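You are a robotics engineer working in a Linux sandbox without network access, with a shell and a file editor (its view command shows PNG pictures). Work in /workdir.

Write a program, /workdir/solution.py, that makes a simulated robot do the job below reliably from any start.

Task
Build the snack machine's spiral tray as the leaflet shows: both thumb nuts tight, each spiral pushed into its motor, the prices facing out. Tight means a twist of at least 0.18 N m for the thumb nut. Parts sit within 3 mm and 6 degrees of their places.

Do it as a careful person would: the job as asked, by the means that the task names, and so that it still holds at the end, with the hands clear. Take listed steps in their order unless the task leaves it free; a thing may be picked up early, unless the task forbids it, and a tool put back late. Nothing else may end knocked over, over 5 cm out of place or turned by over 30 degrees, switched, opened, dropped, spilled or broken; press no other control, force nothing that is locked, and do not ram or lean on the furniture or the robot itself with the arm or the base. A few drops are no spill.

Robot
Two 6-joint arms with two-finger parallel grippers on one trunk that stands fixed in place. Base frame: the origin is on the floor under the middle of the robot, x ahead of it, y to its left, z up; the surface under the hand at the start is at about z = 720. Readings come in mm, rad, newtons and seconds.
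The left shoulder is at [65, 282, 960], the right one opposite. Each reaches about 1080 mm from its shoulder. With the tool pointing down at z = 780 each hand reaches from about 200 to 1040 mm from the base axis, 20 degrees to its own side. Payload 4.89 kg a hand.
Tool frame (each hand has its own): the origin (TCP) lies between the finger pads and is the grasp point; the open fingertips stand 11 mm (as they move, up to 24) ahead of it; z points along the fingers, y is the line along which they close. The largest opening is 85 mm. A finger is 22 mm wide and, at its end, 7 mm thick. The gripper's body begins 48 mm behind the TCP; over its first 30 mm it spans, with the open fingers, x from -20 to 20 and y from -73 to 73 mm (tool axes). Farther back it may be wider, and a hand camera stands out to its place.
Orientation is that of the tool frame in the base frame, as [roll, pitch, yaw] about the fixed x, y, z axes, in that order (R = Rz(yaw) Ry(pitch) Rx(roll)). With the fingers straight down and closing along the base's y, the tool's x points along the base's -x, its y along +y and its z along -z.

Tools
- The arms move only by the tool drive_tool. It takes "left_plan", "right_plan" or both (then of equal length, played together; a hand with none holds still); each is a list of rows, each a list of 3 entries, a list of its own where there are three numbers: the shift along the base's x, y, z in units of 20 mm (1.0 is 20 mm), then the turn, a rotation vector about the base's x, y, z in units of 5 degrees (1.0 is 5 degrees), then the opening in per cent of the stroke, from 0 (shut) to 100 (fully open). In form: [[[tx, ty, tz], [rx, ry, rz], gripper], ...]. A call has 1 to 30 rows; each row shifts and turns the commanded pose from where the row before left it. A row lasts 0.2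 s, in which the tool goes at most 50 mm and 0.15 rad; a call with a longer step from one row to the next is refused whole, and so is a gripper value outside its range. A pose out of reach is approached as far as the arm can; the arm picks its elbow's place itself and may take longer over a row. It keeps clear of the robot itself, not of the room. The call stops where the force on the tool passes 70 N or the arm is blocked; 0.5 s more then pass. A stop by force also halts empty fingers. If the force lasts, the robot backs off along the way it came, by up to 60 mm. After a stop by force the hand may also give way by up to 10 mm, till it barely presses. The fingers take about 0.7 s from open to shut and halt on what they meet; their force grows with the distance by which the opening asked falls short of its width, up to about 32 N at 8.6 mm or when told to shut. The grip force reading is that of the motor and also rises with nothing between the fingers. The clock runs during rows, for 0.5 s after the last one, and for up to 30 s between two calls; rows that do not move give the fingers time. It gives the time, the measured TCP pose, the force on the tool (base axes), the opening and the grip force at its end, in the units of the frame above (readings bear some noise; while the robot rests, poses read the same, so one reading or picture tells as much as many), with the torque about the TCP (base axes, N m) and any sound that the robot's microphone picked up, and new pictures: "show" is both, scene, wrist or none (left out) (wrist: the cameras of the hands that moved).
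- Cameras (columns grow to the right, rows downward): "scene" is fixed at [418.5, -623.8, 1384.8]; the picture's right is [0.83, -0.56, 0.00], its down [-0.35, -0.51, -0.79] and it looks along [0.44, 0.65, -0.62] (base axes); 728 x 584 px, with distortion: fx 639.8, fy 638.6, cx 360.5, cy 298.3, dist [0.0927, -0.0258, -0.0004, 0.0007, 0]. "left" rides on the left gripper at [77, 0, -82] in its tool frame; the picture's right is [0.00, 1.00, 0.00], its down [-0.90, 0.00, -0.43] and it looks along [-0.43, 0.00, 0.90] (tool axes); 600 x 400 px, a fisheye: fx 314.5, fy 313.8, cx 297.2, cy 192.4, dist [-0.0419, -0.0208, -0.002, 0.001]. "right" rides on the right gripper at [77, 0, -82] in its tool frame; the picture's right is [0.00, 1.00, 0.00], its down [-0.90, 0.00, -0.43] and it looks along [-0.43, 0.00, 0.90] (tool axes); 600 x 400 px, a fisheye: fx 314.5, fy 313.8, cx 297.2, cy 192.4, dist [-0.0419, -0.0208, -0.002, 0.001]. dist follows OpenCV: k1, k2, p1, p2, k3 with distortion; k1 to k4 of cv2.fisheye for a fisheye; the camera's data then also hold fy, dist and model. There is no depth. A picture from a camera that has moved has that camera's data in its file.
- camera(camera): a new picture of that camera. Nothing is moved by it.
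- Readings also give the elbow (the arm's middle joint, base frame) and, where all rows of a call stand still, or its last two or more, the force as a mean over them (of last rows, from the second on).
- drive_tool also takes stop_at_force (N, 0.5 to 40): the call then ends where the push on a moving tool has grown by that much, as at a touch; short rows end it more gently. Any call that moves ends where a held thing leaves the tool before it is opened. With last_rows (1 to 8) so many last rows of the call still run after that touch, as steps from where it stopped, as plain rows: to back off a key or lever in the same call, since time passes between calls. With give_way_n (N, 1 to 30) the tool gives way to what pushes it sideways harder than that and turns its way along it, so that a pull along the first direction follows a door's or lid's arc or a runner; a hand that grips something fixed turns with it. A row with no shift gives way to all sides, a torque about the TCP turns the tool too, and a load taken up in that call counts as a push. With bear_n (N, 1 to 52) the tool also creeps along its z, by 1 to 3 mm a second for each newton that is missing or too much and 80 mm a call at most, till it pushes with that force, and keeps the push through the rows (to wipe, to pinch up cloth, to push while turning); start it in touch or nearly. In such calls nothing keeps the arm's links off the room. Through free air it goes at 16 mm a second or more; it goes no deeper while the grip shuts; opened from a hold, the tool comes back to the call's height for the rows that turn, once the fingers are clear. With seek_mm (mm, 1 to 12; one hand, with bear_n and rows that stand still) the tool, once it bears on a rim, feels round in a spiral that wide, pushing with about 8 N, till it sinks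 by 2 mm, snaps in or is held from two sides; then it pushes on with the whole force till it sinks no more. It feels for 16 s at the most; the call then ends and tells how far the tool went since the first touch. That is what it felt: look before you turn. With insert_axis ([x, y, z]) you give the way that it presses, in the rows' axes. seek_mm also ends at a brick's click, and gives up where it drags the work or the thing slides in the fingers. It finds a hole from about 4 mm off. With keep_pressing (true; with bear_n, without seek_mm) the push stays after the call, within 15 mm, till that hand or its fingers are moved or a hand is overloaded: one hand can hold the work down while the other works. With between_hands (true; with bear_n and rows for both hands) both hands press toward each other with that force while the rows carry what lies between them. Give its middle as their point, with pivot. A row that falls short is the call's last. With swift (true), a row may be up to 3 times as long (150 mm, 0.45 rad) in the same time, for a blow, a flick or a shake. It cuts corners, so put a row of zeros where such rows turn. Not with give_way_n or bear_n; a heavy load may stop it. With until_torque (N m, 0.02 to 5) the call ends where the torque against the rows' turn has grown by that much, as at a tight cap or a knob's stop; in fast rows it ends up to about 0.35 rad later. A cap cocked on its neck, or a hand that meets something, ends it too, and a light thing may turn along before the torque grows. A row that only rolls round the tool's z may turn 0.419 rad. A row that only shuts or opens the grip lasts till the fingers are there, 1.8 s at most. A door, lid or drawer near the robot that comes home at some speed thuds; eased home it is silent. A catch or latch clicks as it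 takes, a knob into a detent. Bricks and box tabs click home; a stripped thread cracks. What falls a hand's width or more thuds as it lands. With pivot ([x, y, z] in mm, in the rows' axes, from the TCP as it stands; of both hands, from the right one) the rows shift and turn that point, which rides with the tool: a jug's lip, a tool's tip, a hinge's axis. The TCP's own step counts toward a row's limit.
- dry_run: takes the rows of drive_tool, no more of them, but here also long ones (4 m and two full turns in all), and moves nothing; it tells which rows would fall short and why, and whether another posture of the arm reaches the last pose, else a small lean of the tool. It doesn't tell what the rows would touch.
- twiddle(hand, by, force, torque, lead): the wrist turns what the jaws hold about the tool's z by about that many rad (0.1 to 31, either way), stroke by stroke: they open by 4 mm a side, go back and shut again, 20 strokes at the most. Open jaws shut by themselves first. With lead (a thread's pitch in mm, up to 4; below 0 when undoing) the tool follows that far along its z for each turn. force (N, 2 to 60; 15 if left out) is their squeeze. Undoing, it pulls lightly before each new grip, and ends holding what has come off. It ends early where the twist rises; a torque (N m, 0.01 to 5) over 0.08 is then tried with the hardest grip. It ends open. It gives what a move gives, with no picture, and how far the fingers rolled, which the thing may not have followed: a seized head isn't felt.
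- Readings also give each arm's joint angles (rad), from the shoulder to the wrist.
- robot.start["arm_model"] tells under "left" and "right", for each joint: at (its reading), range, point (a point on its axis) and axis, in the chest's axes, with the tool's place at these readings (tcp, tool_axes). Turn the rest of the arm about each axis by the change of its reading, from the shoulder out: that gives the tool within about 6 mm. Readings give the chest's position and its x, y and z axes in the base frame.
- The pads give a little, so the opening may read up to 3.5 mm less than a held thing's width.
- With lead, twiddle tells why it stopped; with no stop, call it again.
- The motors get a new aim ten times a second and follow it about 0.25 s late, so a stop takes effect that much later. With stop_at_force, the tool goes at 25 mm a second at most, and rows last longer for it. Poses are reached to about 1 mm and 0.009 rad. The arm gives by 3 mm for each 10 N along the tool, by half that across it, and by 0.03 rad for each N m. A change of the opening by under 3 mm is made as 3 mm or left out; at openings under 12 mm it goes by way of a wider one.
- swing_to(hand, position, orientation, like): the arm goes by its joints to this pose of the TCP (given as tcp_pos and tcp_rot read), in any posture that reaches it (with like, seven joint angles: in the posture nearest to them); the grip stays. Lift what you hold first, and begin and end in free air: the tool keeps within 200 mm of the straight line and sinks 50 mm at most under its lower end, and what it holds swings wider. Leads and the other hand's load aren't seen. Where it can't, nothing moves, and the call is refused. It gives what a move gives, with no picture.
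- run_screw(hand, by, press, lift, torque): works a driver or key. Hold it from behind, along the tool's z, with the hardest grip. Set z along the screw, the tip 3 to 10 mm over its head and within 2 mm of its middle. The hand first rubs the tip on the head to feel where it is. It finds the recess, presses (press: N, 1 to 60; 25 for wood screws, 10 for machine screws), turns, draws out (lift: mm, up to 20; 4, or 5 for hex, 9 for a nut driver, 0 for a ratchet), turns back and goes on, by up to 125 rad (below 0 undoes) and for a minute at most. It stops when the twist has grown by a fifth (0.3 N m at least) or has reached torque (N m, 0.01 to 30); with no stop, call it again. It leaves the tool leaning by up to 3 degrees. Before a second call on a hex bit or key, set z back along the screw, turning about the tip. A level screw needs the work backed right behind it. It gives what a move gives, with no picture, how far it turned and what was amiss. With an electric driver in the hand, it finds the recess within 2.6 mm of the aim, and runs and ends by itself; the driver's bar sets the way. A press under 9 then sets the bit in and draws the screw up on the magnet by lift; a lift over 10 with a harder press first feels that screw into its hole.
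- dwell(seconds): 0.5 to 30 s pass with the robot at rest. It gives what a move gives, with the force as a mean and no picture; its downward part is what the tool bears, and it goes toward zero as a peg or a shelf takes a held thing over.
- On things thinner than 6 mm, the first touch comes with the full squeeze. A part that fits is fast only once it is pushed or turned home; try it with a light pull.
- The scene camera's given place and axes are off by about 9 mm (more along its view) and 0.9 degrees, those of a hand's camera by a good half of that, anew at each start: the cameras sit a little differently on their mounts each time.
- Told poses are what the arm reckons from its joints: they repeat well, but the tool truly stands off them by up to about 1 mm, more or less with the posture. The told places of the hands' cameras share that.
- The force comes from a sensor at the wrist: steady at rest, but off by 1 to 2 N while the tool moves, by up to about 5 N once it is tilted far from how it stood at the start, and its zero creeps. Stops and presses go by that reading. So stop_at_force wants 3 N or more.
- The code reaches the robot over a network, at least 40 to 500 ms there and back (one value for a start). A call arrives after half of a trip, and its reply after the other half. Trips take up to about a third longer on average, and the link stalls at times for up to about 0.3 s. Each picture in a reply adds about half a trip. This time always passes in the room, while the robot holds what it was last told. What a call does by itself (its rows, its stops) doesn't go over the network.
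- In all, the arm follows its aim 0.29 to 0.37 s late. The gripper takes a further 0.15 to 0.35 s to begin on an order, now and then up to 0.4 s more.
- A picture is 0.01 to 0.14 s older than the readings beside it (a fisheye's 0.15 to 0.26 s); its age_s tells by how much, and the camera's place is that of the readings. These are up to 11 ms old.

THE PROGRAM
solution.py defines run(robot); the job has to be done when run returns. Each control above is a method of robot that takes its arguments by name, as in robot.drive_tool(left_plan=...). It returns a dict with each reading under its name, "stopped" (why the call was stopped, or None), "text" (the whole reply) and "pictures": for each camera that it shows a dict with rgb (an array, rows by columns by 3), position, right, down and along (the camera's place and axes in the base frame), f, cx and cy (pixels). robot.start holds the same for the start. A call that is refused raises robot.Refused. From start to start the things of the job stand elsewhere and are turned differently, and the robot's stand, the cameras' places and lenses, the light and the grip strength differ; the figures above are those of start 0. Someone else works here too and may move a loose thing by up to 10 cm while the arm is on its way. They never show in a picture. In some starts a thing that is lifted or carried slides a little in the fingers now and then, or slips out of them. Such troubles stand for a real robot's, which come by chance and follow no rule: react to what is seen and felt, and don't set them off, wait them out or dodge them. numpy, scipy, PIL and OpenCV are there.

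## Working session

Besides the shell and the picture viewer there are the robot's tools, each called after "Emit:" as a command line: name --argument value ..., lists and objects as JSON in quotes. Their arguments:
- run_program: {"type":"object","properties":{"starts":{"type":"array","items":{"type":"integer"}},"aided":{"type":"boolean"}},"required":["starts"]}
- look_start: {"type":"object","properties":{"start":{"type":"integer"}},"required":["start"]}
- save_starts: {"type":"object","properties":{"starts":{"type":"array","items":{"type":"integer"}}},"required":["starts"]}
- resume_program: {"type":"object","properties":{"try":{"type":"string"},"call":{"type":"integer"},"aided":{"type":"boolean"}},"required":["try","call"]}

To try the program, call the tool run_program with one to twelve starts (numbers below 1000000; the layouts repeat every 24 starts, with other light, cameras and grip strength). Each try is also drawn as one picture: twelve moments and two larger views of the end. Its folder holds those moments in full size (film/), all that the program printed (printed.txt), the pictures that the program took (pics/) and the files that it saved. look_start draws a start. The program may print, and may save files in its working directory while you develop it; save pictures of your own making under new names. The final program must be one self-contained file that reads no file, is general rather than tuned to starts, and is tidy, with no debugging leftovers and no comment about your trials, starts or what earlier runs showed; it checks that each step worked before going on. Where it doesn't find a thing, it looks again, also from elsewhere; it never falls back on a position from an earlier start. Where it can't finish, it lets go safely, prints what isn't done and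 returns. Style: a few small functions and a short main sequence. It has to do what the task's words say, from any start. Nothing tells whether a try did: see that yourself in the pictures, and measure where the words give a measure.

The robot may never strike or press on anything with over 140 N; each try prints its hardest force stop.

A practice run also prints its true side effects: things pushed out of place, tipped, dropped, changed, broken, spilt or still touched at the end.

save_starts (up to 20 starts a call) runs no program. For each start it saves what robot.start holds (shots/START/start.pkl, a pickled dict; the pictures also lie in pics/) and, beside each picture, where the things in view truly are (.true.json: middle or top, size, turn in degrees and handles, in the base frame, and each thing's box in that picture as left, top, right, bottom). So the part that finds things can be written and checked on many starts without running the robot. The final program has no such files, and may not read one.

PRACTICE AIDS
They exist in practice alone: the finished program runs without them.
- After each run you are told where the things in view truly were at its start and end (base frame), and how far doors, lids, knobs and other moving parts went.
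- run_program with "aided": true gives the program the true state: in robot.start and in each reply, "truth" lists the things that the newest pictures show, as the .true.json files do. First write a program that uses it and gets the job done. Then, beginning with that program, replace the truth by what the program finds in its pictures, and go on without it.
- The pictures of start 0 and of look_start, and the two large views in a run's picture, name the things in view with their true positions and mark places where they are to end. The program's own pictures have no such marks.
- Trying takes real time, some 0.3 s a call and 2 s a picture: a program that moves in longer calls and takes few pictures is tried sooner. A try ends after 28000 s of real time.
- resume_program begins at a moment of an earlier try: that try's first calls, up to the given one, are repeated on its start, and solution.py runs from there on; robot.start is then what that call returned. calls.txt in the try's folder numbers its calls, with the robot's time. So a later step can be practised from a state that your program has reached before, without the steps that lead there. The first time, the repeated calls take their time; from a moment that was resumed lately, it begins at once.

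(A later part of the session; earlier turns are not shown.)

```bash
cd /workdir && wc -l dev/p*.py && cat dev/p1_shapes.py
```

```text
  333 dev/p1_shapes.py
  417 dev/p2_vision.py
  279 dev/p3_arms.py
  428 dev/p4_job.py
 1457 total
"""Builds the snack machine's spiral tray with two arms and their hand cameras.

Lengths are in mm and poses are 4 x 4 matrices in the base frame. The tray's own frame has
its origin under the tray's middle, x toward the motors and y toward the blue lane. A part's
frame lies in its middle and has the tray's axes once the part is fitted.
"""
from copy import copy
from dataclasses import dataclass
from functools import cache
from itertools import chain, islice, pairwise, product

import cv2
import numpy as np
from numpy.linalg import inv, norm
from scipy.ndimage import binary_dilation, gaussian_filter
from scipy.optimize import least_squares
from scipy.spatial.transform import Rotation

# ---------------------------------------------------------------- geometry

TABLE = 720.0
X, Y, Z = AXES = np.eye(3)


def pose(at=(0, 0, 0), yaw=0.0, pitch=0.0, roll=0.0):
    """A pose from a place and three angles in degrees."""
    matrix = np.eye(4)
    matrix[:3, :3] = Rotation.from_euler('xyz', [roll, pitch, yaw], degrees=True).as_matrix()
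    matrix[:3, 3] = at
    return matrix


def apply(frame, points):
    return np.asarray(points) @ frame[:3, :3].T + frame[:3, 3]


def nudged(frame, step, axes=AXES):
    """The frame shifted by step[:3] and turned about its origin by step[3:] (rad)."""
    out = frame.copy()
    out[:3, 3] += axes @ step[:3]
    out[:3, :3] = Rotation.from_rotvec(axes @ step[3:]).as_matrix() @ frame[:3, :3]
    return out


def offset(start, end):
    """The step for which nudged(start, step) is end."""
    turn = Rotation.from_matrix(end[:3, :3] @ start[:3, :3].T).as_rotvec()
    return np.r_[end[:3, 3] - start[:3, 3], turn]


def raised(frame, height):
    return pose((0, 0, height)) @ frame


def unit(vectors):
    return vectors / (norm(vectors, axis=-1, keepdims=True) + 1e-9)


def box(x, y, z):
    """An axis-aligned box from its three ranges, as its low and high corner."""
    return np.sort(np.array([x, y, z], float)).T


def block(size, at=(0, 0, 0)):
    return np.array(at, float) + np.outer([-0.5, 0.5], size)


def corners(boxes):
    return np.array([corner for b in boxes for corner in product(*b.T)])


def skin(boxes, spacing=4.0):
    """Points spread over the faces of the boxes."""
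    found = []
    for low, high in boxes:
        lines = [np.linspace(a, b, int((b - a) / spacing) + 2) for a, b in zip(low, high)]
        grid = np.stack(np.meshgrid(*lines), -1).reshape(-1, 3)
        found.append(grid[((grid == low) | (grid == high)).any(1)])
    return np.vstack(found)


def distance(points, boxes):
    """How far the nearest of the points is from the boxes."""
    outside = np.maximum(boxes[:, :1] - points, points - boxes[:, 1:]).clip(0)
    return np.sqrt((outside ** 2).sum(-1).min(initial=np.inf))


def shaded(eye, points, boxes):
    """Which of the points the boxes hide from the eye."""
    rays = points - eye + 1e-6
    cuts = (boxes[:, :, None] - eye) / rays
    enter, leave = cuts.min(1).max(-1), cuts.max(1).min(-1)
    return ((enter < leave) & (leave > 0) & (enter < 1 - 2 / norm(rays, axis=1))).any(0)


# ---------------------------------------------------------------- what the things look like

def edge(points, tangents, face, side=None, sign=0, shift=0.0, fillet=0.0):
    """Edge samples: place, direction, the normals of the two faces that meet there, whether the
    face on the left is the lighter (1) or darker (-1) side, a sideways shift and the rounding."""
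    vectors = [points, unit(tangents), face, face if side is None else side]
    columns = [np.broadcast_to(v, points.shape) for v in vectors]
    return np.column_stack(columns + [np.full(len(points), v) for v in (sign, shift, fillet)])


def line(start, end, face, side=None, spacing=4.0, **details):
    start, end = np.array(start, float), np.array(end, float)
    count = max(3, int(norm(end - start) / spacing) - 1)
    share = np.arange(1, count + 1)[:, None] / (count + 1)
    return edge(start + share * (end - start), end - start, face, side, **details)


def oblong(middle, along, across, sign=0):
    """The outline of a rectangle with these sides that faces along x across."""
    ring = [middle + (a * along + b * across) / 2 for a, b in ((-1, -1), (1, -1), (1, 1), (-1, 1))]
    face = unit(np.cross(along, across))
    return np.vstack([line(ring[i - 1], ring[i], face, sign=sign) for i in range(4)])


def circle(middle, face, radius, sign=0, rim=False, count=16):
    """A circle on a face; a rim also shows from the side."""
    angle = np.linspace(0, 2 * np.pi, count, endpoint=False)[:, None]
    out = np.cos(angle) * Y + np.sin(angle) * np.cross(face, Y)
    return edge(middle + radius * out, np.cross(face, out), face, out if rim else None, sign)


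def cuboid(size, fillet, spacing=4.0):
    half = np.diag(size / 2 - 0.29 * fillet)
    return np.vstack([line(a * half[i - 1] + b * half[i - 2] - half[i],
                           a * half[i - 1] + b * half[i - 2] + half[i],
                           a * AXES[i - 1], b * AXES[i - 2], spacing, fillet=fillet)
                      for i, a, b in product(range(3), (-1, 1), (-1, 1))])


def moved(edges, frame):
    turned = edges[:, 3:12].reshape(-1, 3) @ frame[:3, :3].T
    return np.hstack([apply(frame, edges[:, :3]), turned.reshape(-1, 9), edges[:, 12:]])


def coil():
    """Both borders of the outer half of the spiral's wire."""
    x = np.arange(-70, 64, 1.3)
    angle = 2 * np.pi * x / 24.3
    out = -np.column_stack([0 * x, np.cos(angle), np.sin(angle)])
    points = 23 * out + np.outer(x, X)
    return np.vstack([edge(points, np.gradient(points, axis=0), out, shift=s) for s in (-1.3, 1.3)])


def patch(middle, along, across, count=4):
    """Colour samples over a rectangle: place and normal."""
    share = np.linspace(-0.5, 0.5, count)
    face = unit(np.cross(along, across))
    return np.array([np.r_[middle + a * along + b * across, face] for a, b in product(share, share)])


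def sides(size, faces):
    """Colour samples over those faces of a cuboid that are given by their normals."""
    return np.vstack([patch(face * size / 2, 0.7 * np.roll(face, 1) * size,
                            0.7 * np.roll(abs(face), 2) * size) for face in faces])


def dots(samples):
    """Colour samples from edge samples."""
    return np.hstack([samples[:, :3], samples[:, 9:12]])


UPRIGHT, ON_BACK, ON_SIDE = pose(), pose(pitch=90), pose(roll=90)
FLIPS = UPRIGHT, pose(yaw=180), pose(roll=180), pose(pitch=180)
SLIPS = -14, -7, 7, 14


@dataclass(eq=False)
class Kind:
    name: str
    size: np.ndarray
    edges: np.ndarray
    paint: list               # (colour, samples) pairs
    rests: tuple = (UPRIGHT,)  # the ways it can lie
    looks: tuple = FLIPS      # poses that are easily mistaken for each other
    slips: tuple = ()         # shifts that hardly change its looks
    twins: tuple = (UPRIGHT,)  # turns in which it fits just as well
    boxes: np.ndarray = None  # the room it takes, if not its size
    opaque: np.ndarray = None  # the room that hides what is behind it, if not all that it takes
    sketch: tuple = None      # level and edges to search by, if not those of its top
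    yaws: tuple = (0, 180)    # the turns to search
    rack: float = 0.0         # height of its foot in its rack
    holder: float = 0.0       # how high a rack or slot hides it when upright
    bites: tuple = ()         # how far the fingers may reach down it, best first
    depth: float = 0.0        # how far it sinks into its seat

    def __post_init__(self):
        self.boxes = np.array([block(self.size)] if self.boxes is None else self.boxes)
        self.opaque = self.boxes if self.opaque is None else np.array(self.opaque)
        self.skin = skin(self.boxes, 3 if len(self.boxes) < 4 else 4 if self.size[1] < 400 else 14)

    def half_height(self, frame):
        return 25 if self is SPIRAL else abs(frame[2, :3]) @ self.size / 2


LANES = {'blue': 112.5, 'purple': 37.5, 'orange': -37.5, 'green': -112.5}
CLIPS, STUDS = (75, 0, -75), (75, -75)
FLOOR = 6.0


def tray_kind():
    edges, paint = [], [('slate', patch(np.array([-10, 0, FLOOR]), 100 * X, 270 * Y, 8))]
    boxes = [box((-116, 115), (-156, 156), (0, FLOOR))]

    def socket(x, y, top, length, width):
        middle = np.array([x, y, top])
        edges.append(oblong(middle, (length + 5.1) * X, (width + 5.1) * Y, 1))
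        edges.append(oblong(middle, length * X, width * Y, -1))
        boxes.append(block((length + 5.1, width + 5.1, top), (x, y, top / 2)))

    for colour, y in LANES.items():
        socket(95, y, 19, 29.2, 47.2)
        socket(-108, y, 16, 6.2, 53.2)
        label = np.array([-84.7, y, FLOOR])
        edges.append(oblong(label, 12 * X, 56 * Y))
        paint.append((colour, patch(label, 8 * X, 52 * Y)))
    for y, (closed, opened) in product(CLIPS, ((63.1, 48.6), (-87.1, -72.6))):
        boxes.append(box((closed, opened), (y - 5.1, y + 5.1), (0, 23)))
        low, high = sorted((closed, opened))
        for side, sign in ((-5.1, 1), (-2.6, -1), (2.6, 1), (5.1, -1)):
            edges.append(line((low, y + side, 23), (high, y + side, 23), Z, sign=sign))
        for x, half, sign in ((closed, 5.1, 1), (closed - 2.5 * np.sign(closed), 2.6, -1)):
            edges.append(line((x, y - half, 23), (x, y + half, 23), Z, spacing=1.2, sign=-sign * np.sign(x)))
    for y in (-154.5, 154.5):
        boxes.append(block((231, 3, 28), (-0.5, y, 14)))
        edges.append(line((-112, y - 1.5 * np.sign(y), 27.5), (112, y - 1.5 * np.sign(y), 27.5), Z, spacing=8))
    for y in STUDS:
        boxes += [block((14, 14, 62), (95, y, 31)), block((6, 6, 86), (95, y, 43))]
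    edges = np.vstack(edges)
    return Kind('tray', np.array([231, 312, 0]), edges[abs(edges[:, 0]) < 112], paint, looks=(UPRIGHT,),
                boxes=boxes, sketch=(FLOOR, edges), yaws=(0, 360))


def leaflet_kind():
    up, foot = np.array([0.47, 0, 0.883]), 4.5 * Z
    plan = foot + 46 * up - 103.5 * Y
    edges = [oblong(foot + 148 * up, 296 * up, 420 * Y)[::3], oblong(plan, 70 * up, 93 * Y, -1)]
    paint = [('pale', patch(foot + 50 * up - 10 * Y, 70 * up, 60 * Y)), ('print', patch(plan, 55 * up, 75 * Y))]
    boxes = [box((x, x + 10), (-210, 210), (0, 24 + x * up[2] / up[0])) for x in range(0, 140, 10)]
    return Kind('leaflet', np.array([250, 420, 0]), np.vstack(edges), paint, boxes=boxes,
                looks=(UPRIGHT,), slips=[pose(y * Y) for y in range(-60, 61, 10)],
                sketch=(4.5, line(foot - 210 * Y, foot + 210 * Y, Z, spacing=8)), yaws=(-30, 30))


def motor_kind():
    size, socket = np.array([28, 46, 56]), np.array([-14, 0, -2.8])
    edges = [cuboid(size, 2.2), circle(socket, -X, 11, -1), circle(socket, -X, 5.4, count=8),
             oblong(np.array([-14, 0, 19.1]), 8.5 * Z, 33 * Y, -1)]
    edges += [circle(np.array([14, y, z]), X, 4.3, -1, count=8) for y in (-14.5, 14.5) for z in (-3.2, 20.2)]
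    paint = [('pale', sides(size, [Y, -Y, Z, -Z])), ('red', dots(circle(socket, -X, 8.2))),
             ('pale', dots(circle(socket + 28 * X, X, 7)))]
    return Kind('motor', size, np.vstack(edges), paint, (UPRIGHT, ON_BACK, ON_SIDE), bites=(26, 16), depth=13)


def bar_kind():
    size = np.array([30, 270, 12])
    holes = [circle(y * Y + 5.5 * face, face, 3.7) for y in STUDS for face in (Z, -Z)]
    return Kind('bar', size, np.vstack([cuboid(size, 1.0, 7)] + holes), [('steel', sides(size, [Z, -Z]))],
                (UPRIGHT, ON_BACK), (UPRIGHT,), [pose(y * Y) for y in SLIPS], FLIPS, bites=(9.5,), depth=24)


def nut_kind():
    edges = [circle(7.5 * Z, Z, 13.8, rim=True, count=32), circle(7.5 * Z, Z, 3.2, count=10),
             circle(-2.5 * Z, -Z, 13.8, rim=True, count=32)]
    paint = [dots(circle(z * Z, np.sign(z) * Z, r)) for z, r in ((7.5, 6), (7.5, 11), (-2.5, 11))]
    return Kind('nut', np.array([28, 28, 15]), np.vstack(edges), [('black', np.vstack(paint))],
                looks=FLIPS[::2], twins=[pose(yaw=a) for a in range(0, 360, 45)], yaws=(0, 1),
                bites=(11,), depth=6)


def spiral_kind():
    hub = [circle(76 * X, X, 24, rim=True, count=40), circle(70 * X, -X, 24, rim=True, count=40)]
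    paint = np.vstack([dots(circle(x * X, X, 24, rim=True, count=24)) for x in (72, 74)]
                      + [dots(circle(76 * X, X, 15, count=8)), dots(circle(70 * X, -X, 12, count=8))])
    wires = np.vstack([line((x, -20, 0), (x, 20, 0), Z, spacing=8) for x in range(-70, 66, 4)])
    looks = [pose(76 * X, yaw) @ pose(-76 * X, roll=roll) for yaw in (0, -8, 8) for roll in range(0, 360, 90)]
    kind = Kind('spiral', np.array([152, 50, 50]), np.vstack([coil()] + hub), [('dark', paint)], looks=looks,
                slips=[pose(x * X, roll=360 * x / 24.3) for x in SLIPS],
                boxes=[block((152, 50, 22)), block((152, 38, 38)), block((152, 22, 50))],
                opaque=[block((6, 42, 42), 73 * X)], sketch=(0, wires), yaws=(0, 360), rack=6, bites=(31, 28))
    kind.skin = np.vstack([circle(x * X, X, 25 if x < 77 else 4.5, count=40)[:, :3] for x in range(-76, 93, 4)])
    return kind


def divider_kind():
    size = np.array([144, 4, 52])
    return Kind('divider', size, cuboid(size, 0.5, 6), [('steel', sides(size, [Y, -Y, Z, -Z]))],
                (UPRIGHT, ON_SIDE), (UPRIGHT,), [pose(x * X) for x in SLIPS], FLIPS, rack=8, holder=27, bites=(14, 10), depth=17)


def tag_kind(colour):
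    size, label = np.array([5, 52, 32]), np.array([-2.5, 0, 5.4])
    edges = [cuboid(size, 1.0), oblong(label, 18 * Z, 45 * Y, 1)]
    paint = [(colour, sides(size, [Y, -Y, Z, -Z])), ('label', patch(label, 12 * Z, 40 * Y)),
             (colour, patch(label + 5 * X, 40 * Y, 12 * Z))]
    return Kind(colour + ' tag', size, np.vstack(edges), paint, (UPRIGHT, ON_BACK),
                rack=8, holder=19, bites=(16, 11), depth=10)


TRAY, LEAFLET, MOTOR, BAR = tray_kind(), leaflet_kind(), motor_kind(), bar_kind()
NUT, SPIRAL, DIVIDER = nut_kind(), spiral_kind(), divider_kind()
TAGS = {colour: tag_kind(colour) for colour in LANES}


@dataclass(eq=False)
class Thing:
    kind: Kind
    pose: np.ndarray


def fingertip(gap):
    """How far the fingertips stand ahead of the TCP."""
    return np.sqrt(57 ** 2 - (gap / 2 - 6.3) ** 2) - 33


def hand_boxes(gap):
    """The gripper with its camera, in the tool frame. The two pads come first."""
    tip, half = fingertip(gap), gap / 2
    finger = [(11, (half, half + 7), (tip - 37, tip)), (11, (half + 7, half + 13), (tip - 45, tip - 7)),
              (14, (half, half + 33), (tip - 65, tip - 42)), (19, (10, 75), (-100, tip - 65))]
    return np.array([box((-x, x), side * np.array(y), z) for x, y, z in finger for side in (1, -1)] + [
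        box((-20, 20), (-30, 30), (-100, -48)), box((-56, 40), (-40, 40), (-200, -86)),
        box((40, 100), (-20, 20), (-120, -80))])



@cache
def hand_kind(gap):
    return Kind('hand', np.array([150, 400, 220]), None, [], boxes=hand_boxes(gap))
```

```bash
cd /workdir && cat dev/p2_vision.py
```

```text
# ---------------------------------------------------------------- seeing

# Log of red over green, of blue over green and of green, against the table top:
# in strong light, in the shade, and the spread round the line between these two.
COLOURS = {
    'pale': ((-0.02, 0.06, 0.35), (0.01, -0.01, -0.3), (0.07, 0.07, 0.3)),
    'steel': ((-0.05, 0.13, 0.45), (-0.03, 0.07, -0.4), (0.06, 0.07, 0.45)),
    'slate': ((-0.09, 0.15, -0.25), (-0.09, 0.15, -0.35), (0.06, 0.07, 0.4)),
    'black': ((-0.03, 0.1, -0.8), (-0.03, 0.1, -1.2), (0.2, 0.2, 0.4)),
    'dark': ((-0.03, 0.1, -1.2), (0.15, -0.2, -1.7), (0.25, 0.3, 0.45)),
    'print': ((0, 0.05, -0.5), (0, 0.05, -0.7), (0.15, 0.15, 0.45)),
    'label': ((0, 0.03, 0.1), (0, 0.03, -0.6), (0.13, 0.13, 0.5)),
    'wood': ((0.26, -0.5, -0.55), (0.26, -0.5, -0.75), (0.06, 0.13, 0.55)),
    'red': ((0.45, 0, -0.75), (0.8, -0.1, -1.3), (0.2, 0.15, 0.4)),
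    'blue': ((-0.24, 0.38, -0.35), (-0.55, 0.55, -0.9), (0.16, 0.13, 0.55)),
    'purple': ((0.27, 0.3, -0.3), (0.58, 0.55, -1.3), (0.14, 0.15, 0.5)),
    'orange': ((0.35, -0.25, 0.1), (0.64, -1.0, -0.95), (0.08, 0.27, 0.45)),
    'green': ((-0.4, -0.22, -0.15), (-0.75, -0.28, -0.45), (0.18, 0.14, 0.5)),
}


def likeness(shades, colour):
    light, shade, spread = np.float32(COLOURS[colour])
    away, course = (shades - light) / spread, (shade - light) / spread
    away -= (away @ course / (course @ course)).clip(0, 1)[..., None] * course
    return np.exp(-0.5 * np.einsum('...i,...i', away, away))


def sample(image, pixels):
    pixels = np.float32(pixels)
    return cv2.remap(image, pixels[..., 0], pixels[..., 1], cv2.INTER_CUBIC, borderMode=cv2.BORDER_REPLICATE)


class Shot:
    """A picture of a hand camera. The mount is the camera's true pose in its told frame."""

    def __init__(self, picture, tool, gap, mount):
        self.told = pose(picture['position'])
        self.told[:3, :3] = Rotation.from_matrix(np.array([picture[k] for k in ('right', 'down', 'along')]).T).as_matrix()
        self.camera, self.tool, self.fingers = self.told @ mount, tool, hand_boxes(gap)[:9] + [[-1], [1]]
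        self.focal, self.centre = np.array([picture['f'], picture['fy']]), np.array([picture['cx'], picture['cy']])
        self.lens = np.r_[picture['dist'][::-1], 1]
        self.rgb = cv2.GaussianBlur(np.float32(picture['rgb']), (0, 0), 0.6)
        self.table = 0
        shades = self.shades(self.rgb[::3, ::3]).reshape(-1, 3)
        red, blue, green = shades.T
        top = (blue - red > -0.5) & (blue < -0.03) & (abs(red) < 0.25) & (green > 4.4)
        self.table = np.median(shades[top] if top.any() else shades, axis=0)

    def shades(self, rgb):
        """Colours of this picture in the terms of COLOURS."""
        return np.log(rgb.clip(0) + 10) @ np.float32([[1, 0, 0], [-1, -1, 1], [0, 1, 0]]) - self.table

    def project(self, points):
        local = (points - self.camera[:3, 3]) @ self.camera[:3, :3]
        radius = norm(local[..., :2], axis=-1, keepdims=True) + 1e-9
        angle = np.arctan2(radius, local[..., 2:]).clip(0, 1.3)
        return local[..., :2] / radius * angle * np.polyval(self.lens, angle ** 2) * self.focal + self.centre

    def sees(self, points, things=()):
        """Which points are in the picture and hidden neither by the fingers nor by the things."""
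        eye, pixels = self.camera[:3, 3], self.project(points)
        seen = ((pixels > 3) & (pixels < np.array(self.rgb.shape[1::-1]) - 4)).all(1)
        seen &= norm((pixels - self.centre) / self.focal, axis=1) < 0.93
        for frame, boxes in [(self.tool, self.fingers)] + [(t.pose, t.kind.opaque) for t in things]:
            back = inv(frame)
            seen[seen] = ~shaded(apply(back, eye), apply(back, points[seen]), boxes)
        return seen

    def shows(self, thing, places, normals, others):
        """Which samples on the thing are in view: those on its outline or on faces that face the camera."""
        points = apply(thing.pose, places)
        faces = normals.reshape(len(points), -1, 3) @ thing.pose[:3, :3].T
        facing = (unit(self.camera[:3, 3] - points)[:, None] * faces).sum(2)
        shown = (facing.min(1) > 0.15) | ((facing.min(1) <= 0) & (facing.max(1) > 0))
        if thing.kind.holder and abs(thing.pose[2, 2]) > 0.9:
            shown &= points[:, 2] > TABLE + thing.kind.holder
        shown[shown] = self.sees(points[shown], others)
        return shown, points[shown]


def rounded(samples, eye):
    """Where the edge samples show: a rounded edge's outline shifts with the point of view."""
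    rays, middle = unit(eye - samples[:, :3]), unit(samples[:, 6:9] + samples[:, 9:12])
    outline = unit(np.cross(samples[:, 3:6], rays))
    outline *= np.sign((outline * middle).sum(1, keepdims=True))
    inner = ((rays * samples[:, 6:9]).sum(1) > 0.1) & ((rays * samples[:, 9:12]).sum(1) > 0.1)
    return samples[:, :3] + samples[:, 14:] * (outline - middle) * ~inner[:, None]


def edge_marks(shot, thing, others, slack):
    """Searches the picture across each visible edge sample of the thing.

    Returns how the samples move in the picture as the thing does, the offsets searched, the
    strength of an edge at each offset, and how far off an edge may be, all in pixels.
    """
    samples = thing.kind.edges[shot.shows(thing, thing.kind.edges[:, :3], thing.kind.edges[:, 6:12], others)[0]]
    if not len(samples):
        return None
    points = apply(thing.pose, rounded(samples, apply(inv(thing.pose), shot.camera[:3, 3])))
    pixels = shot.project(points)
    flow = np.stack([shot.project(points + 0.1 * axis) - pixels for axis in AXES], 2) * 10
    along = unit(np.einsum('nij,nj->ni', flow, samples[:, 3:6] @ thing.pose[:3, :3].T))
    left = along[:, ::-1] * [1, -1]
    scale = shot.focal[0] / norm(points - shot.camera[:3, 3], axis=1)
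    pixels += left * (samples[:, 13] * scale)[:, None]
    grain = max(1, scale.mean() / 1.8)
    reach = np.ceil(2 * slack * scale.mean() / grain + 3)
    steps = grain * np.arange(-reach, reach + 0.1, 0.5)
    rows = pixels[:, None] + steps[:, None] * left[:, None]
    profile = sum(sample(shot.rgb, rows + k * along[:, None]) for k in (-1.5, 0, 1.5)) / 3
    slope = (profile[:, 2:] - profile[:, :-2]) / (profile[:, 1:-1].mean(2, keepdims=True) + 60)
    rise = norm(slope, axis=2) * (slope.sum(2) * samples[:, 12:13] >= 0)
    before, here, after = rise[:, :-2], rise[:, 1:-1], rise[:, 2:]
    strength = ((here > before) & (here >= after)) * here ** 2 / (here ** 2 + 0.03 ** 2)
    places = steps[2:-2] + grain * (0.25 * (after - before) / (2 * here - before - after + 1e-9)).clip(-0.25, 0.25)
    push = np.einsum('ni,nij->nj', left, flow)
    motion = np.hstack([push, np.cross(points - thing.pose[:3, 3], push)])
    return motion, places, strength, np.hypot(slack * scale, 0.8 * grain)[:, None]


def fit(shots, thing, spread, others=(), slack=3.0, axes=AXES):
    """Lays the thing's edges on the pictures, starting up to slack mm off.

    The spread says how freely it may shift (mm) and turn (rad) along and about the axes.
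    Returns the fitted thing and the share of its edges that the pictures bear out.
    """
    step, firmness, share = np.zeros(6), np.array(spread, float) ** -2, 0.0
    for width in slack * np.array([1, 0.5, 0.2, 0]):
        here = Thing(thing.kind, nudged(thing.pose, step, axes))
        marks = [m for shot in shots if (m := edge_marks(shot, here, others, width)) is not None]
        if sum(len(m[0]) for m in marks) < 12:
            return thing, 0.0
        move = np.zeros(6)
        for _ in range(4):
            matrix, vector, found = np.diag(firmness), -firmness * step, []
            for motion, places, strength, tolerance in marks:
                motion = motion @ np.kron(np.eye(2), axes)
                weight = strength * np.exp(-0.5 * ((places - (motion @ move)[:, None]) / tolerance) ** 2)
                mass = weight.sum(1) + 0.2
                matrix += motion.T * (weight.sum(1) / mass) @ motion
                vector += motion.T @ ((weight * places).sum(1) / mass)
                found.append(weight.max(1))
            move = np.linalg.solve(matrix, vector)
        step, found = step + move, np.concatenate(found)
        share = found.sum() / (len(found) + 10)
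    return Thing(thing.kind, nudged(thing.pose, step, axes)), share


def paint_match(shots, thing, others=()):
    """How well the pictures show the thing's colours, from 0 to 1."""
    scores, weights = [], []
    for colour, samples in thing.kind.paint:
        shown = [(shot, shot.shows(thing, samples[:, :3], samples[:, 3:], others)[1]) for shot in shots]
        shades = [shot.shades(sample(shot.rgb, shot.project(seen)[None])[0]) for shot, seen in shown if len(seen)]
        if shades:
            scores.append(likeness(np.vstack(shades), colour).mean())
            weights.append(min(sum(map(len, shades)), 16))
    return np.exp(np.average(np.log(np.add(scores, 0.02)), weights=weights)) if scores else 0.0


CELL = 1.5
WORK_AREA = (490, 1200), (-510, 800)


class Overview:
    """The shots redrawn as plans of an area, each plan for things at one height."""

    def __init__(self, shots, area=WORK_AREA):
        self.shots = shots
        self.grid = np.stack(np.meshgrid(*[np.arange(*span, CELL) for span in area], [TABLE]), -1)[:, :, 0]

    def plan(self, height, colours):
        """Images at that height: two of edges (with their direction doubled) and one for each colour."""
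        coarse, sums = self.grid[::4, ::4] + height * Z, np.zeros((3 + len(colours), *self.grid.shape[:2]), np.float32)
        for shot in self.shots:
            rays = shot.camera[:3, 3] - coarse
            weight = shot.sees(coarse.reshape(-1, 3)).reshape(coarse.shape[:2]) * (200 * rays[..., 2] / (rays ** 2).sum(2)) ** 2
            left, top, width, depth = 4 * np.array(cv2.boundingRect(np.uint8(weight > 0.03)))
            part = sums[:, top:top + depth, left:left + width]
            if part.size:
                enlarge = np.array([[4, 0, -left], [0, 4, -top]], float)
                weight, pixels = (cv2.warpAffine(np.float32(image), enlarge, part.shape[:0:-1], borderMode=cv2.BORDER_REPLICATE)
                                  for image in (weight, shot.project(coarse)))
                rgb = sample(shot.rgb, pixels)
                tone, shades = np.log(rgb.clip(0) + 60), shot.shades(rgb)
                slope = cv2.Sobel(tone, -1, 1, 0, scale=0.125) + 1j * cv2.Sobel(tone, -1, 0, 1, scale=0.125)
                edges = np.einsum('ijk,ijk->ij', slope, slope)
                edges /= abs(edges) + 0.03 ** 2
                part += weight * np.stack([np.ones_like(weight), edges.real, edges.imag] + [likeness(shades, c) for c in colours])
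        return sums[1:] / (sums[0] + 0.02)

    def guesses(self, kind, rest, others=()):
        """Yields the likeliest things of a kind that lie in that way, clear of the others (tray first)."""
        level, edges = kind.sketch or (kind.half_height(rest), kind.edges)
        middle = kind.half_height(rest) + kind.rack * (rest is UPRIGHT)
        height, turn = round(middle + level), rest[:3, :3].T
        edges = np.hstack([edges[:, :3] @ turn, edges[:, 3:6] @ turn])
        edges = edges[(abs(edges[:, 2] - level) < 2.1) & (abs(edges[:, 5]) < 0.1)]
        edges = edges[::len(edges) // 50 + 1]
        tops = [(colour, samples[(samples[:, 3:] @ turn)[:, 2] > 0.5, :3] @ turn) for colour, samples in kind.paint]
        tops = [(colour, top) for colour, top in tops if len(top)]
        radius = int(norm(kind.size) / 2 / CELL) + 10
        images = [np.pad(image, radius) for image in self.plan(height, [colour for colour, _ in tops])]
        stride = 1 + radius // 70
        grid, (rows, columns) = self.grid[::stride, ::stride] + middle * Z, self.grid.shape[:2]
        best, yaws = np.full(grid.shape[:2], -9.0), np.zeros(grid.shape[:2])
        for yaw in np.arange(*kind.yaws, min(9, 150 * stride / radius)):
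            spin, score = np.exp(1j * np.radians(yaw)), np.zeros(best.shape, np.float32)
            across = -((edges[:, 3] + 1j * edges[:, 4]) * spin) ** 2
            terms = [(edges, across.real), (edges, across.imag)] + [(top, np.ones(len(top))) for _, top in tops]
            for image, (points, values) in zip(images, terms):
                for spot, value in zip((points[:, 0] + 1j * points[:, 1]) * spin / CELL, values):
                    row, column = radius + round(spot.imag), radius + round(spot.real)
                    score += np.float32(value / len(points)) * image[row:row + rows:stride, column:column + columns:stride]
            yaws[score > best], best = yaw, np.maximum(best, score)
        while best.max() > -9:
            cell = np.unravel_index(best.argmax(), best.shape)
            guess = Thing(kind, pose(grid[cell], yaws[cell]) @ rest)
            near = (abs(apply(inv(guess.pose), grid)) < 0.25 * kind.size + 5).all(2)
            best[near] = -9
            if others and lies_on(others[0], guess):
                guess.pose[2, 3] = TABLE + FLOOR + kind.half_height(rest)
                if kind.holder and rest is UPRIGHT:
                    continue
            if not any(overlaps(guess, other) for other in others):
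                yield guess


class Volume:
    """Plans of the room round a thing, one above the other, to find it however it lies."""
    VOXEL = np.array([CELL, CELL, 3])

    def __init__(self, shots, thing, reach, others):
        self.kind, middle, half = thing.kind, thing.pose[:2, 3], reach + norm(thing.kind.size) / 2
        self.room = np.r_[middle - reach, TABLE], np.r_[middle + reach, TABLE + 100]
        view, colours = Overview(shots, np.add.outer(middle, (-half, half))), [c for c, _ in self.kind.paint]
        self.images = np.stack([view.plan(height, colours).T for height in range(0, 120, 3)], 2)
        self.origin, known = view.grid[0, 0], np.zeros(self.images.shape[:3], bool)
        for other in others[1:]:
            known[self.cells(apply(other.pose, other.kind.skin))] |= other.kind is not SPIRAL
        self.images[binary_dilation(known)] = 0

    def cells(self, points):
        index = np.rint((points - self.origin) / self.VOXEL).astype(int)
        return tuple(np.moveaxis(index.clip(0, np.array(self.images.shape[:3]) - 1), -1, 0))

    def scores(self, images, places, turns):
        """How well the upper edges and faces of the thing match the images in each of these poses."""
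        def under(samples):
            return images[self.cells(places[:, None] + samples[:, :3] @ turns.transpose(0, 2, 1))]

        edges = self.kind.edges[::len(self.kind.edges) // 60 + 1]
        along = (turns[:, 0] + 1j * turns[:, 1]) @ edges[:, 3:6].T
        match = -(under(edges)[..., :2] @ [1, -1j] * along ** 2).real
        upper = turns[:, 2] @ (edges[:, 6:9] + edges[:, 9:12]).T > -0.3
        score, painted, weight = (match * upper).sum(1) / upper.sum(1), 0, 1
        for layer, (_, samples) in enumerate(self.kind.paint, 2):
            samples = samples[::len(samples) // 24 + 1]
            upper = (turns[:, 2] @ samples[:, 3:].T + 0.3).clip(0)
            painted, weight = painted + (under(samples)[..., layer] * upper).sum(1), weight + upper.sum(1)
        sunk = TABLE - 2 + abs(turns[:, 2]) @ self.kind.size / 2 - places[:, 2]
        return score + 0.5 * painted / weight - 0.03 * sunk.clip(0)

    def climb(self):
        """Lets random poses climb up the scores, in ever sharper images. Returns them, the best first."""
        chance, size = np.random.default_rng(0), self.kind.size
        places, turns = chance.uniform(*self.room, (40000, 3)), Rotation.random(40000, chance).as_matrix()
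        levers = np.sqrt(size @ size - size ** 2) / 2
        for blur, count in ((6, 4000), (3, 1500), (1.5, 500)):
            images = gaussian_filter(self.images, (*blur / self.VOXEL, 0))
            images[..., :2] *= (blur + 1) / 2
            scores = self.scores(images, places, turns)
            places, turns, scores = (values[np.argsort(-scores)[:count]] for values in (places, turns, scores))
            for _ in range(60):
                steps = blur * chance.normal(size=(count, 6)) * chance.choice([0, 0.5, 1.5], (count, 6))
                trial = places + steps[:, :3], turns @ Rotation.from_rotvec(steps[:, 3:] / levers).as_matrix()
                trial += self.scores(images, *trial),
                better = trial[2] > scores
                places[better], turns[better], scores[better] = (values[better] for values in trial)
        return [np.block([[turns[i], places[i, :, None]], [0, 0, 0, 1]]) for i in np.argsort(-scores)]

    def guesses(self):
        """Yields the likeliest poses of the thing, each unlike those before it."""
        seen = []
        for frame in self.climb():
            points = apply(frame, corners([block(self.kind.size)]))
            if all(norm(points[:, None] - other, axis=2).min(1).max() > 8 for other in seen):
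                seen.append(points)
                yield Thing(self.kind, frame)


# How freely a fit may shift and turn a thing.
LYING, LEANING = (8, 8, 0.5, 0.002, 0.002, 0.15), (8, 8, 5, 0.1, 0.1, 0.15)
SURE, LIKELY, DOUBTFUL = 0.57, 0.45, 0.33    # scores of a fit
MARGIN = 1.12    # by which a fit that is free to lean has to be better than one that is not


def best_shots(shots, thing, others, count=5):
    """The shots that show the most of the thing, and largest."""
    def worth(shot):
        edges = thing.kind.edges[::3]
        points = shot.shows(thing, edges[:, :3], edges[:, 6:12], others)[1]
        return (norm(points - shot.camera[:3, 3], axis=1) ** -3).sum()
    return sorted(shots, key=worth)[-count:]


def judge(shots, thing, spread, others=(), slacks=(4,)):
    """Fits the thing and scores the fit by its edges and its colours."""
    thing, share = max((fit(shots, thing, spread, others, slack) for slack in slacks), key=lambda f: f[1])
    return thing, share * paint_match(shots, thing, others) ** 0.5


def identify(shots, guess, others):
    """Fits a thing near the guess, every way round. Returns the best fit and its score."""
    kind, shots = guess.kind, best_shots(shots, guess, others)
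    spread, usual = (LEANING, 0.9) if kind is SPIRAL else (LYING, -0.9)

    def merit(found):
        return found[1] * (1 if found[0].pose[2, 2] > usual else 0.8)

    fits = [judge(shots, Thing(kind, guess.pose @ look), spread, others) for look in kind.looks]
    best = max(fits + [judge(shots, guess, spread, others, [1.5])], key=merit)
    fits = [judge(shots, Thing(kind, best[0].pose @ slip), spread, others) for slip in kind.slips]
    thing, score = max([best] + fits, key=merit)
    leaning, better = judge(shots, thing, LEANING, others)
    return (leaning, better) if better > MARGIN * score else (thing, score)


def lies_on(tray, thing):
    return (abs(apply(inv(tray.pose), thing.pose[:3, 3])[:2]) < TRAY.size[:2] / 2).all()


def overlaps(thing, other):
    core = (thing.kind.size / 2 - 3.5).clip(0)
    inner = apply(inv(other.pose) @ thing.pose, thing.kind.skin[::7].clip(-core, core))
    inside = ((inner >= other.kind.boxes[:, :1]) & (inner <= other.kind.boxes[:, 1:])).all(2).any(0)
    return other.kind is not TRAY and inside.mean() > 0.1


def search(shots, thing, reach, others):
    """Looks for the thing in every pose within reach of where it was. Returns the best fit and its score."""
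    fits = [(thing, 0.0)]
    for guess in islice(Volume(shots, thing, reach, others).guesses(), 25):
        guess = judge(best_shots(shots, guess, others), guess, LEANING, others)[0]
        fits.append(identify(shots, guess, others))
    return max(fits, key=lambda f: f[1] * (not any(overlaps(f[0], other) for other in others)))


def among(thing, things):
    return any(t.kind is thing.kind and norm(offset(t.pose, thing.pose)[:3]) < 6 for t in things)


def detect(overview, kind, count, others, expected, refuted=()):
    """Up to that many things of a kind, the surest first. Looks first where they are expected."""
    found, taken = [], list(others)
    guesses = [islice(overview.guesses(kind, rest, taken), 3 * count + 6) for rest in kind.rests]
    for guess in chain([t for t in expected if t.kind is kind], *guesses) if count else ():
        thing, score = identify(overview.shots, guess, others)
        score += -0.1 if among(thing, refuted) else 0.1 * among(thing, expected)
        found.append((thing, score))
        if score > SURE and not any(overlaps(thing, other) for other in taken):
            taken.append(thing)
        if len(taken) == len(others) + count:
            break
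    kept = []
    for thing, score in sorted(found, key=lambda f: -f[1]):
        if score > DOUBTFUL and not any(overlaps(thing, other) for other in kept + others):
            kept.append(thing)
    return kept[:count]


def find_tray(shots):
    """The tray as the first shot that shows it well has it, or None."""
    for shot in sorted(shots, key=lambda shot: -likeness(shot.shades(shot.rgb), 'slate').sum()):
        for guess in islice(Overview([shot]).guesses(TRAY, UPRIGHT), 3):
            tray, score = judge([shot], guess, (10, 10, 10, 0.01, 0.01, 0.05), slacks=[8])
            if score > DOUBTFUL:
                return tray
    return None


def find_racks(overview, tray):
    """Points that fill the room of the wooden racks."""
    wood = np.uint8(overview.plan(8, ['wood'])[2] > 0.3)
    wood = cv2.morphologyEx(wood, cv2.MORPH_OPEN, np.ones((3, 3), np.uint8))
    points = overview.grid[::2, ::2][wood[::2, ::2] > 0]
    points = points[(abs(apply(inv(tray.pose), points))[:, :2] > TRAY.size[:2] / 2).any(1)]
    return np.vstack([points + 6 * Z, points + 16 * Z])


def calibrate(shots, tray):
    """The camera's mount from several shots of the tray, and the tray's pose."""
    points, guess = TRAY.edges[::5, :3], np.zeros(9)

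    def split(values):
        return nudged(UPRIGHT, values[:6] * [1, 1, 1, 0.005, 0.005, 0.005]), nudged(
            tray.pose, np.r_[values[6:8], TABLE - tray.pose[2, 3], 0, 0, 0.005 * values[8]])

    def misses(values):
        mount, frame = split(values)
        for shot in shots:
            shot.camera = shot.told @ mount
        return np.concatenate([(shot.project(apply(frame, seen)) - pixels).ravel()
                               for shot, seen, pixels in sights] + [0.1 * values[:6]])

    for slack, lean in ((9, 0.001), (4, 0.002), (2, 0.01)):
        sights = []
        for shot in shots:
            seen, share = fit([shot], Thing(TRAY, split(guess)[1]), (10, 10, 10, lean, lean, 0.03), slack=slack)
            shown = points[shot.sees(apply(seen.pose, points))]
            sights.append((shot, shown, shot.project(apply(seen.pose, shown))))
        guess = least_squares(misses, guess, loss='cauchy').x
        residual = misses(guess)
    return *split(guess), np.median(abs(residual))
```

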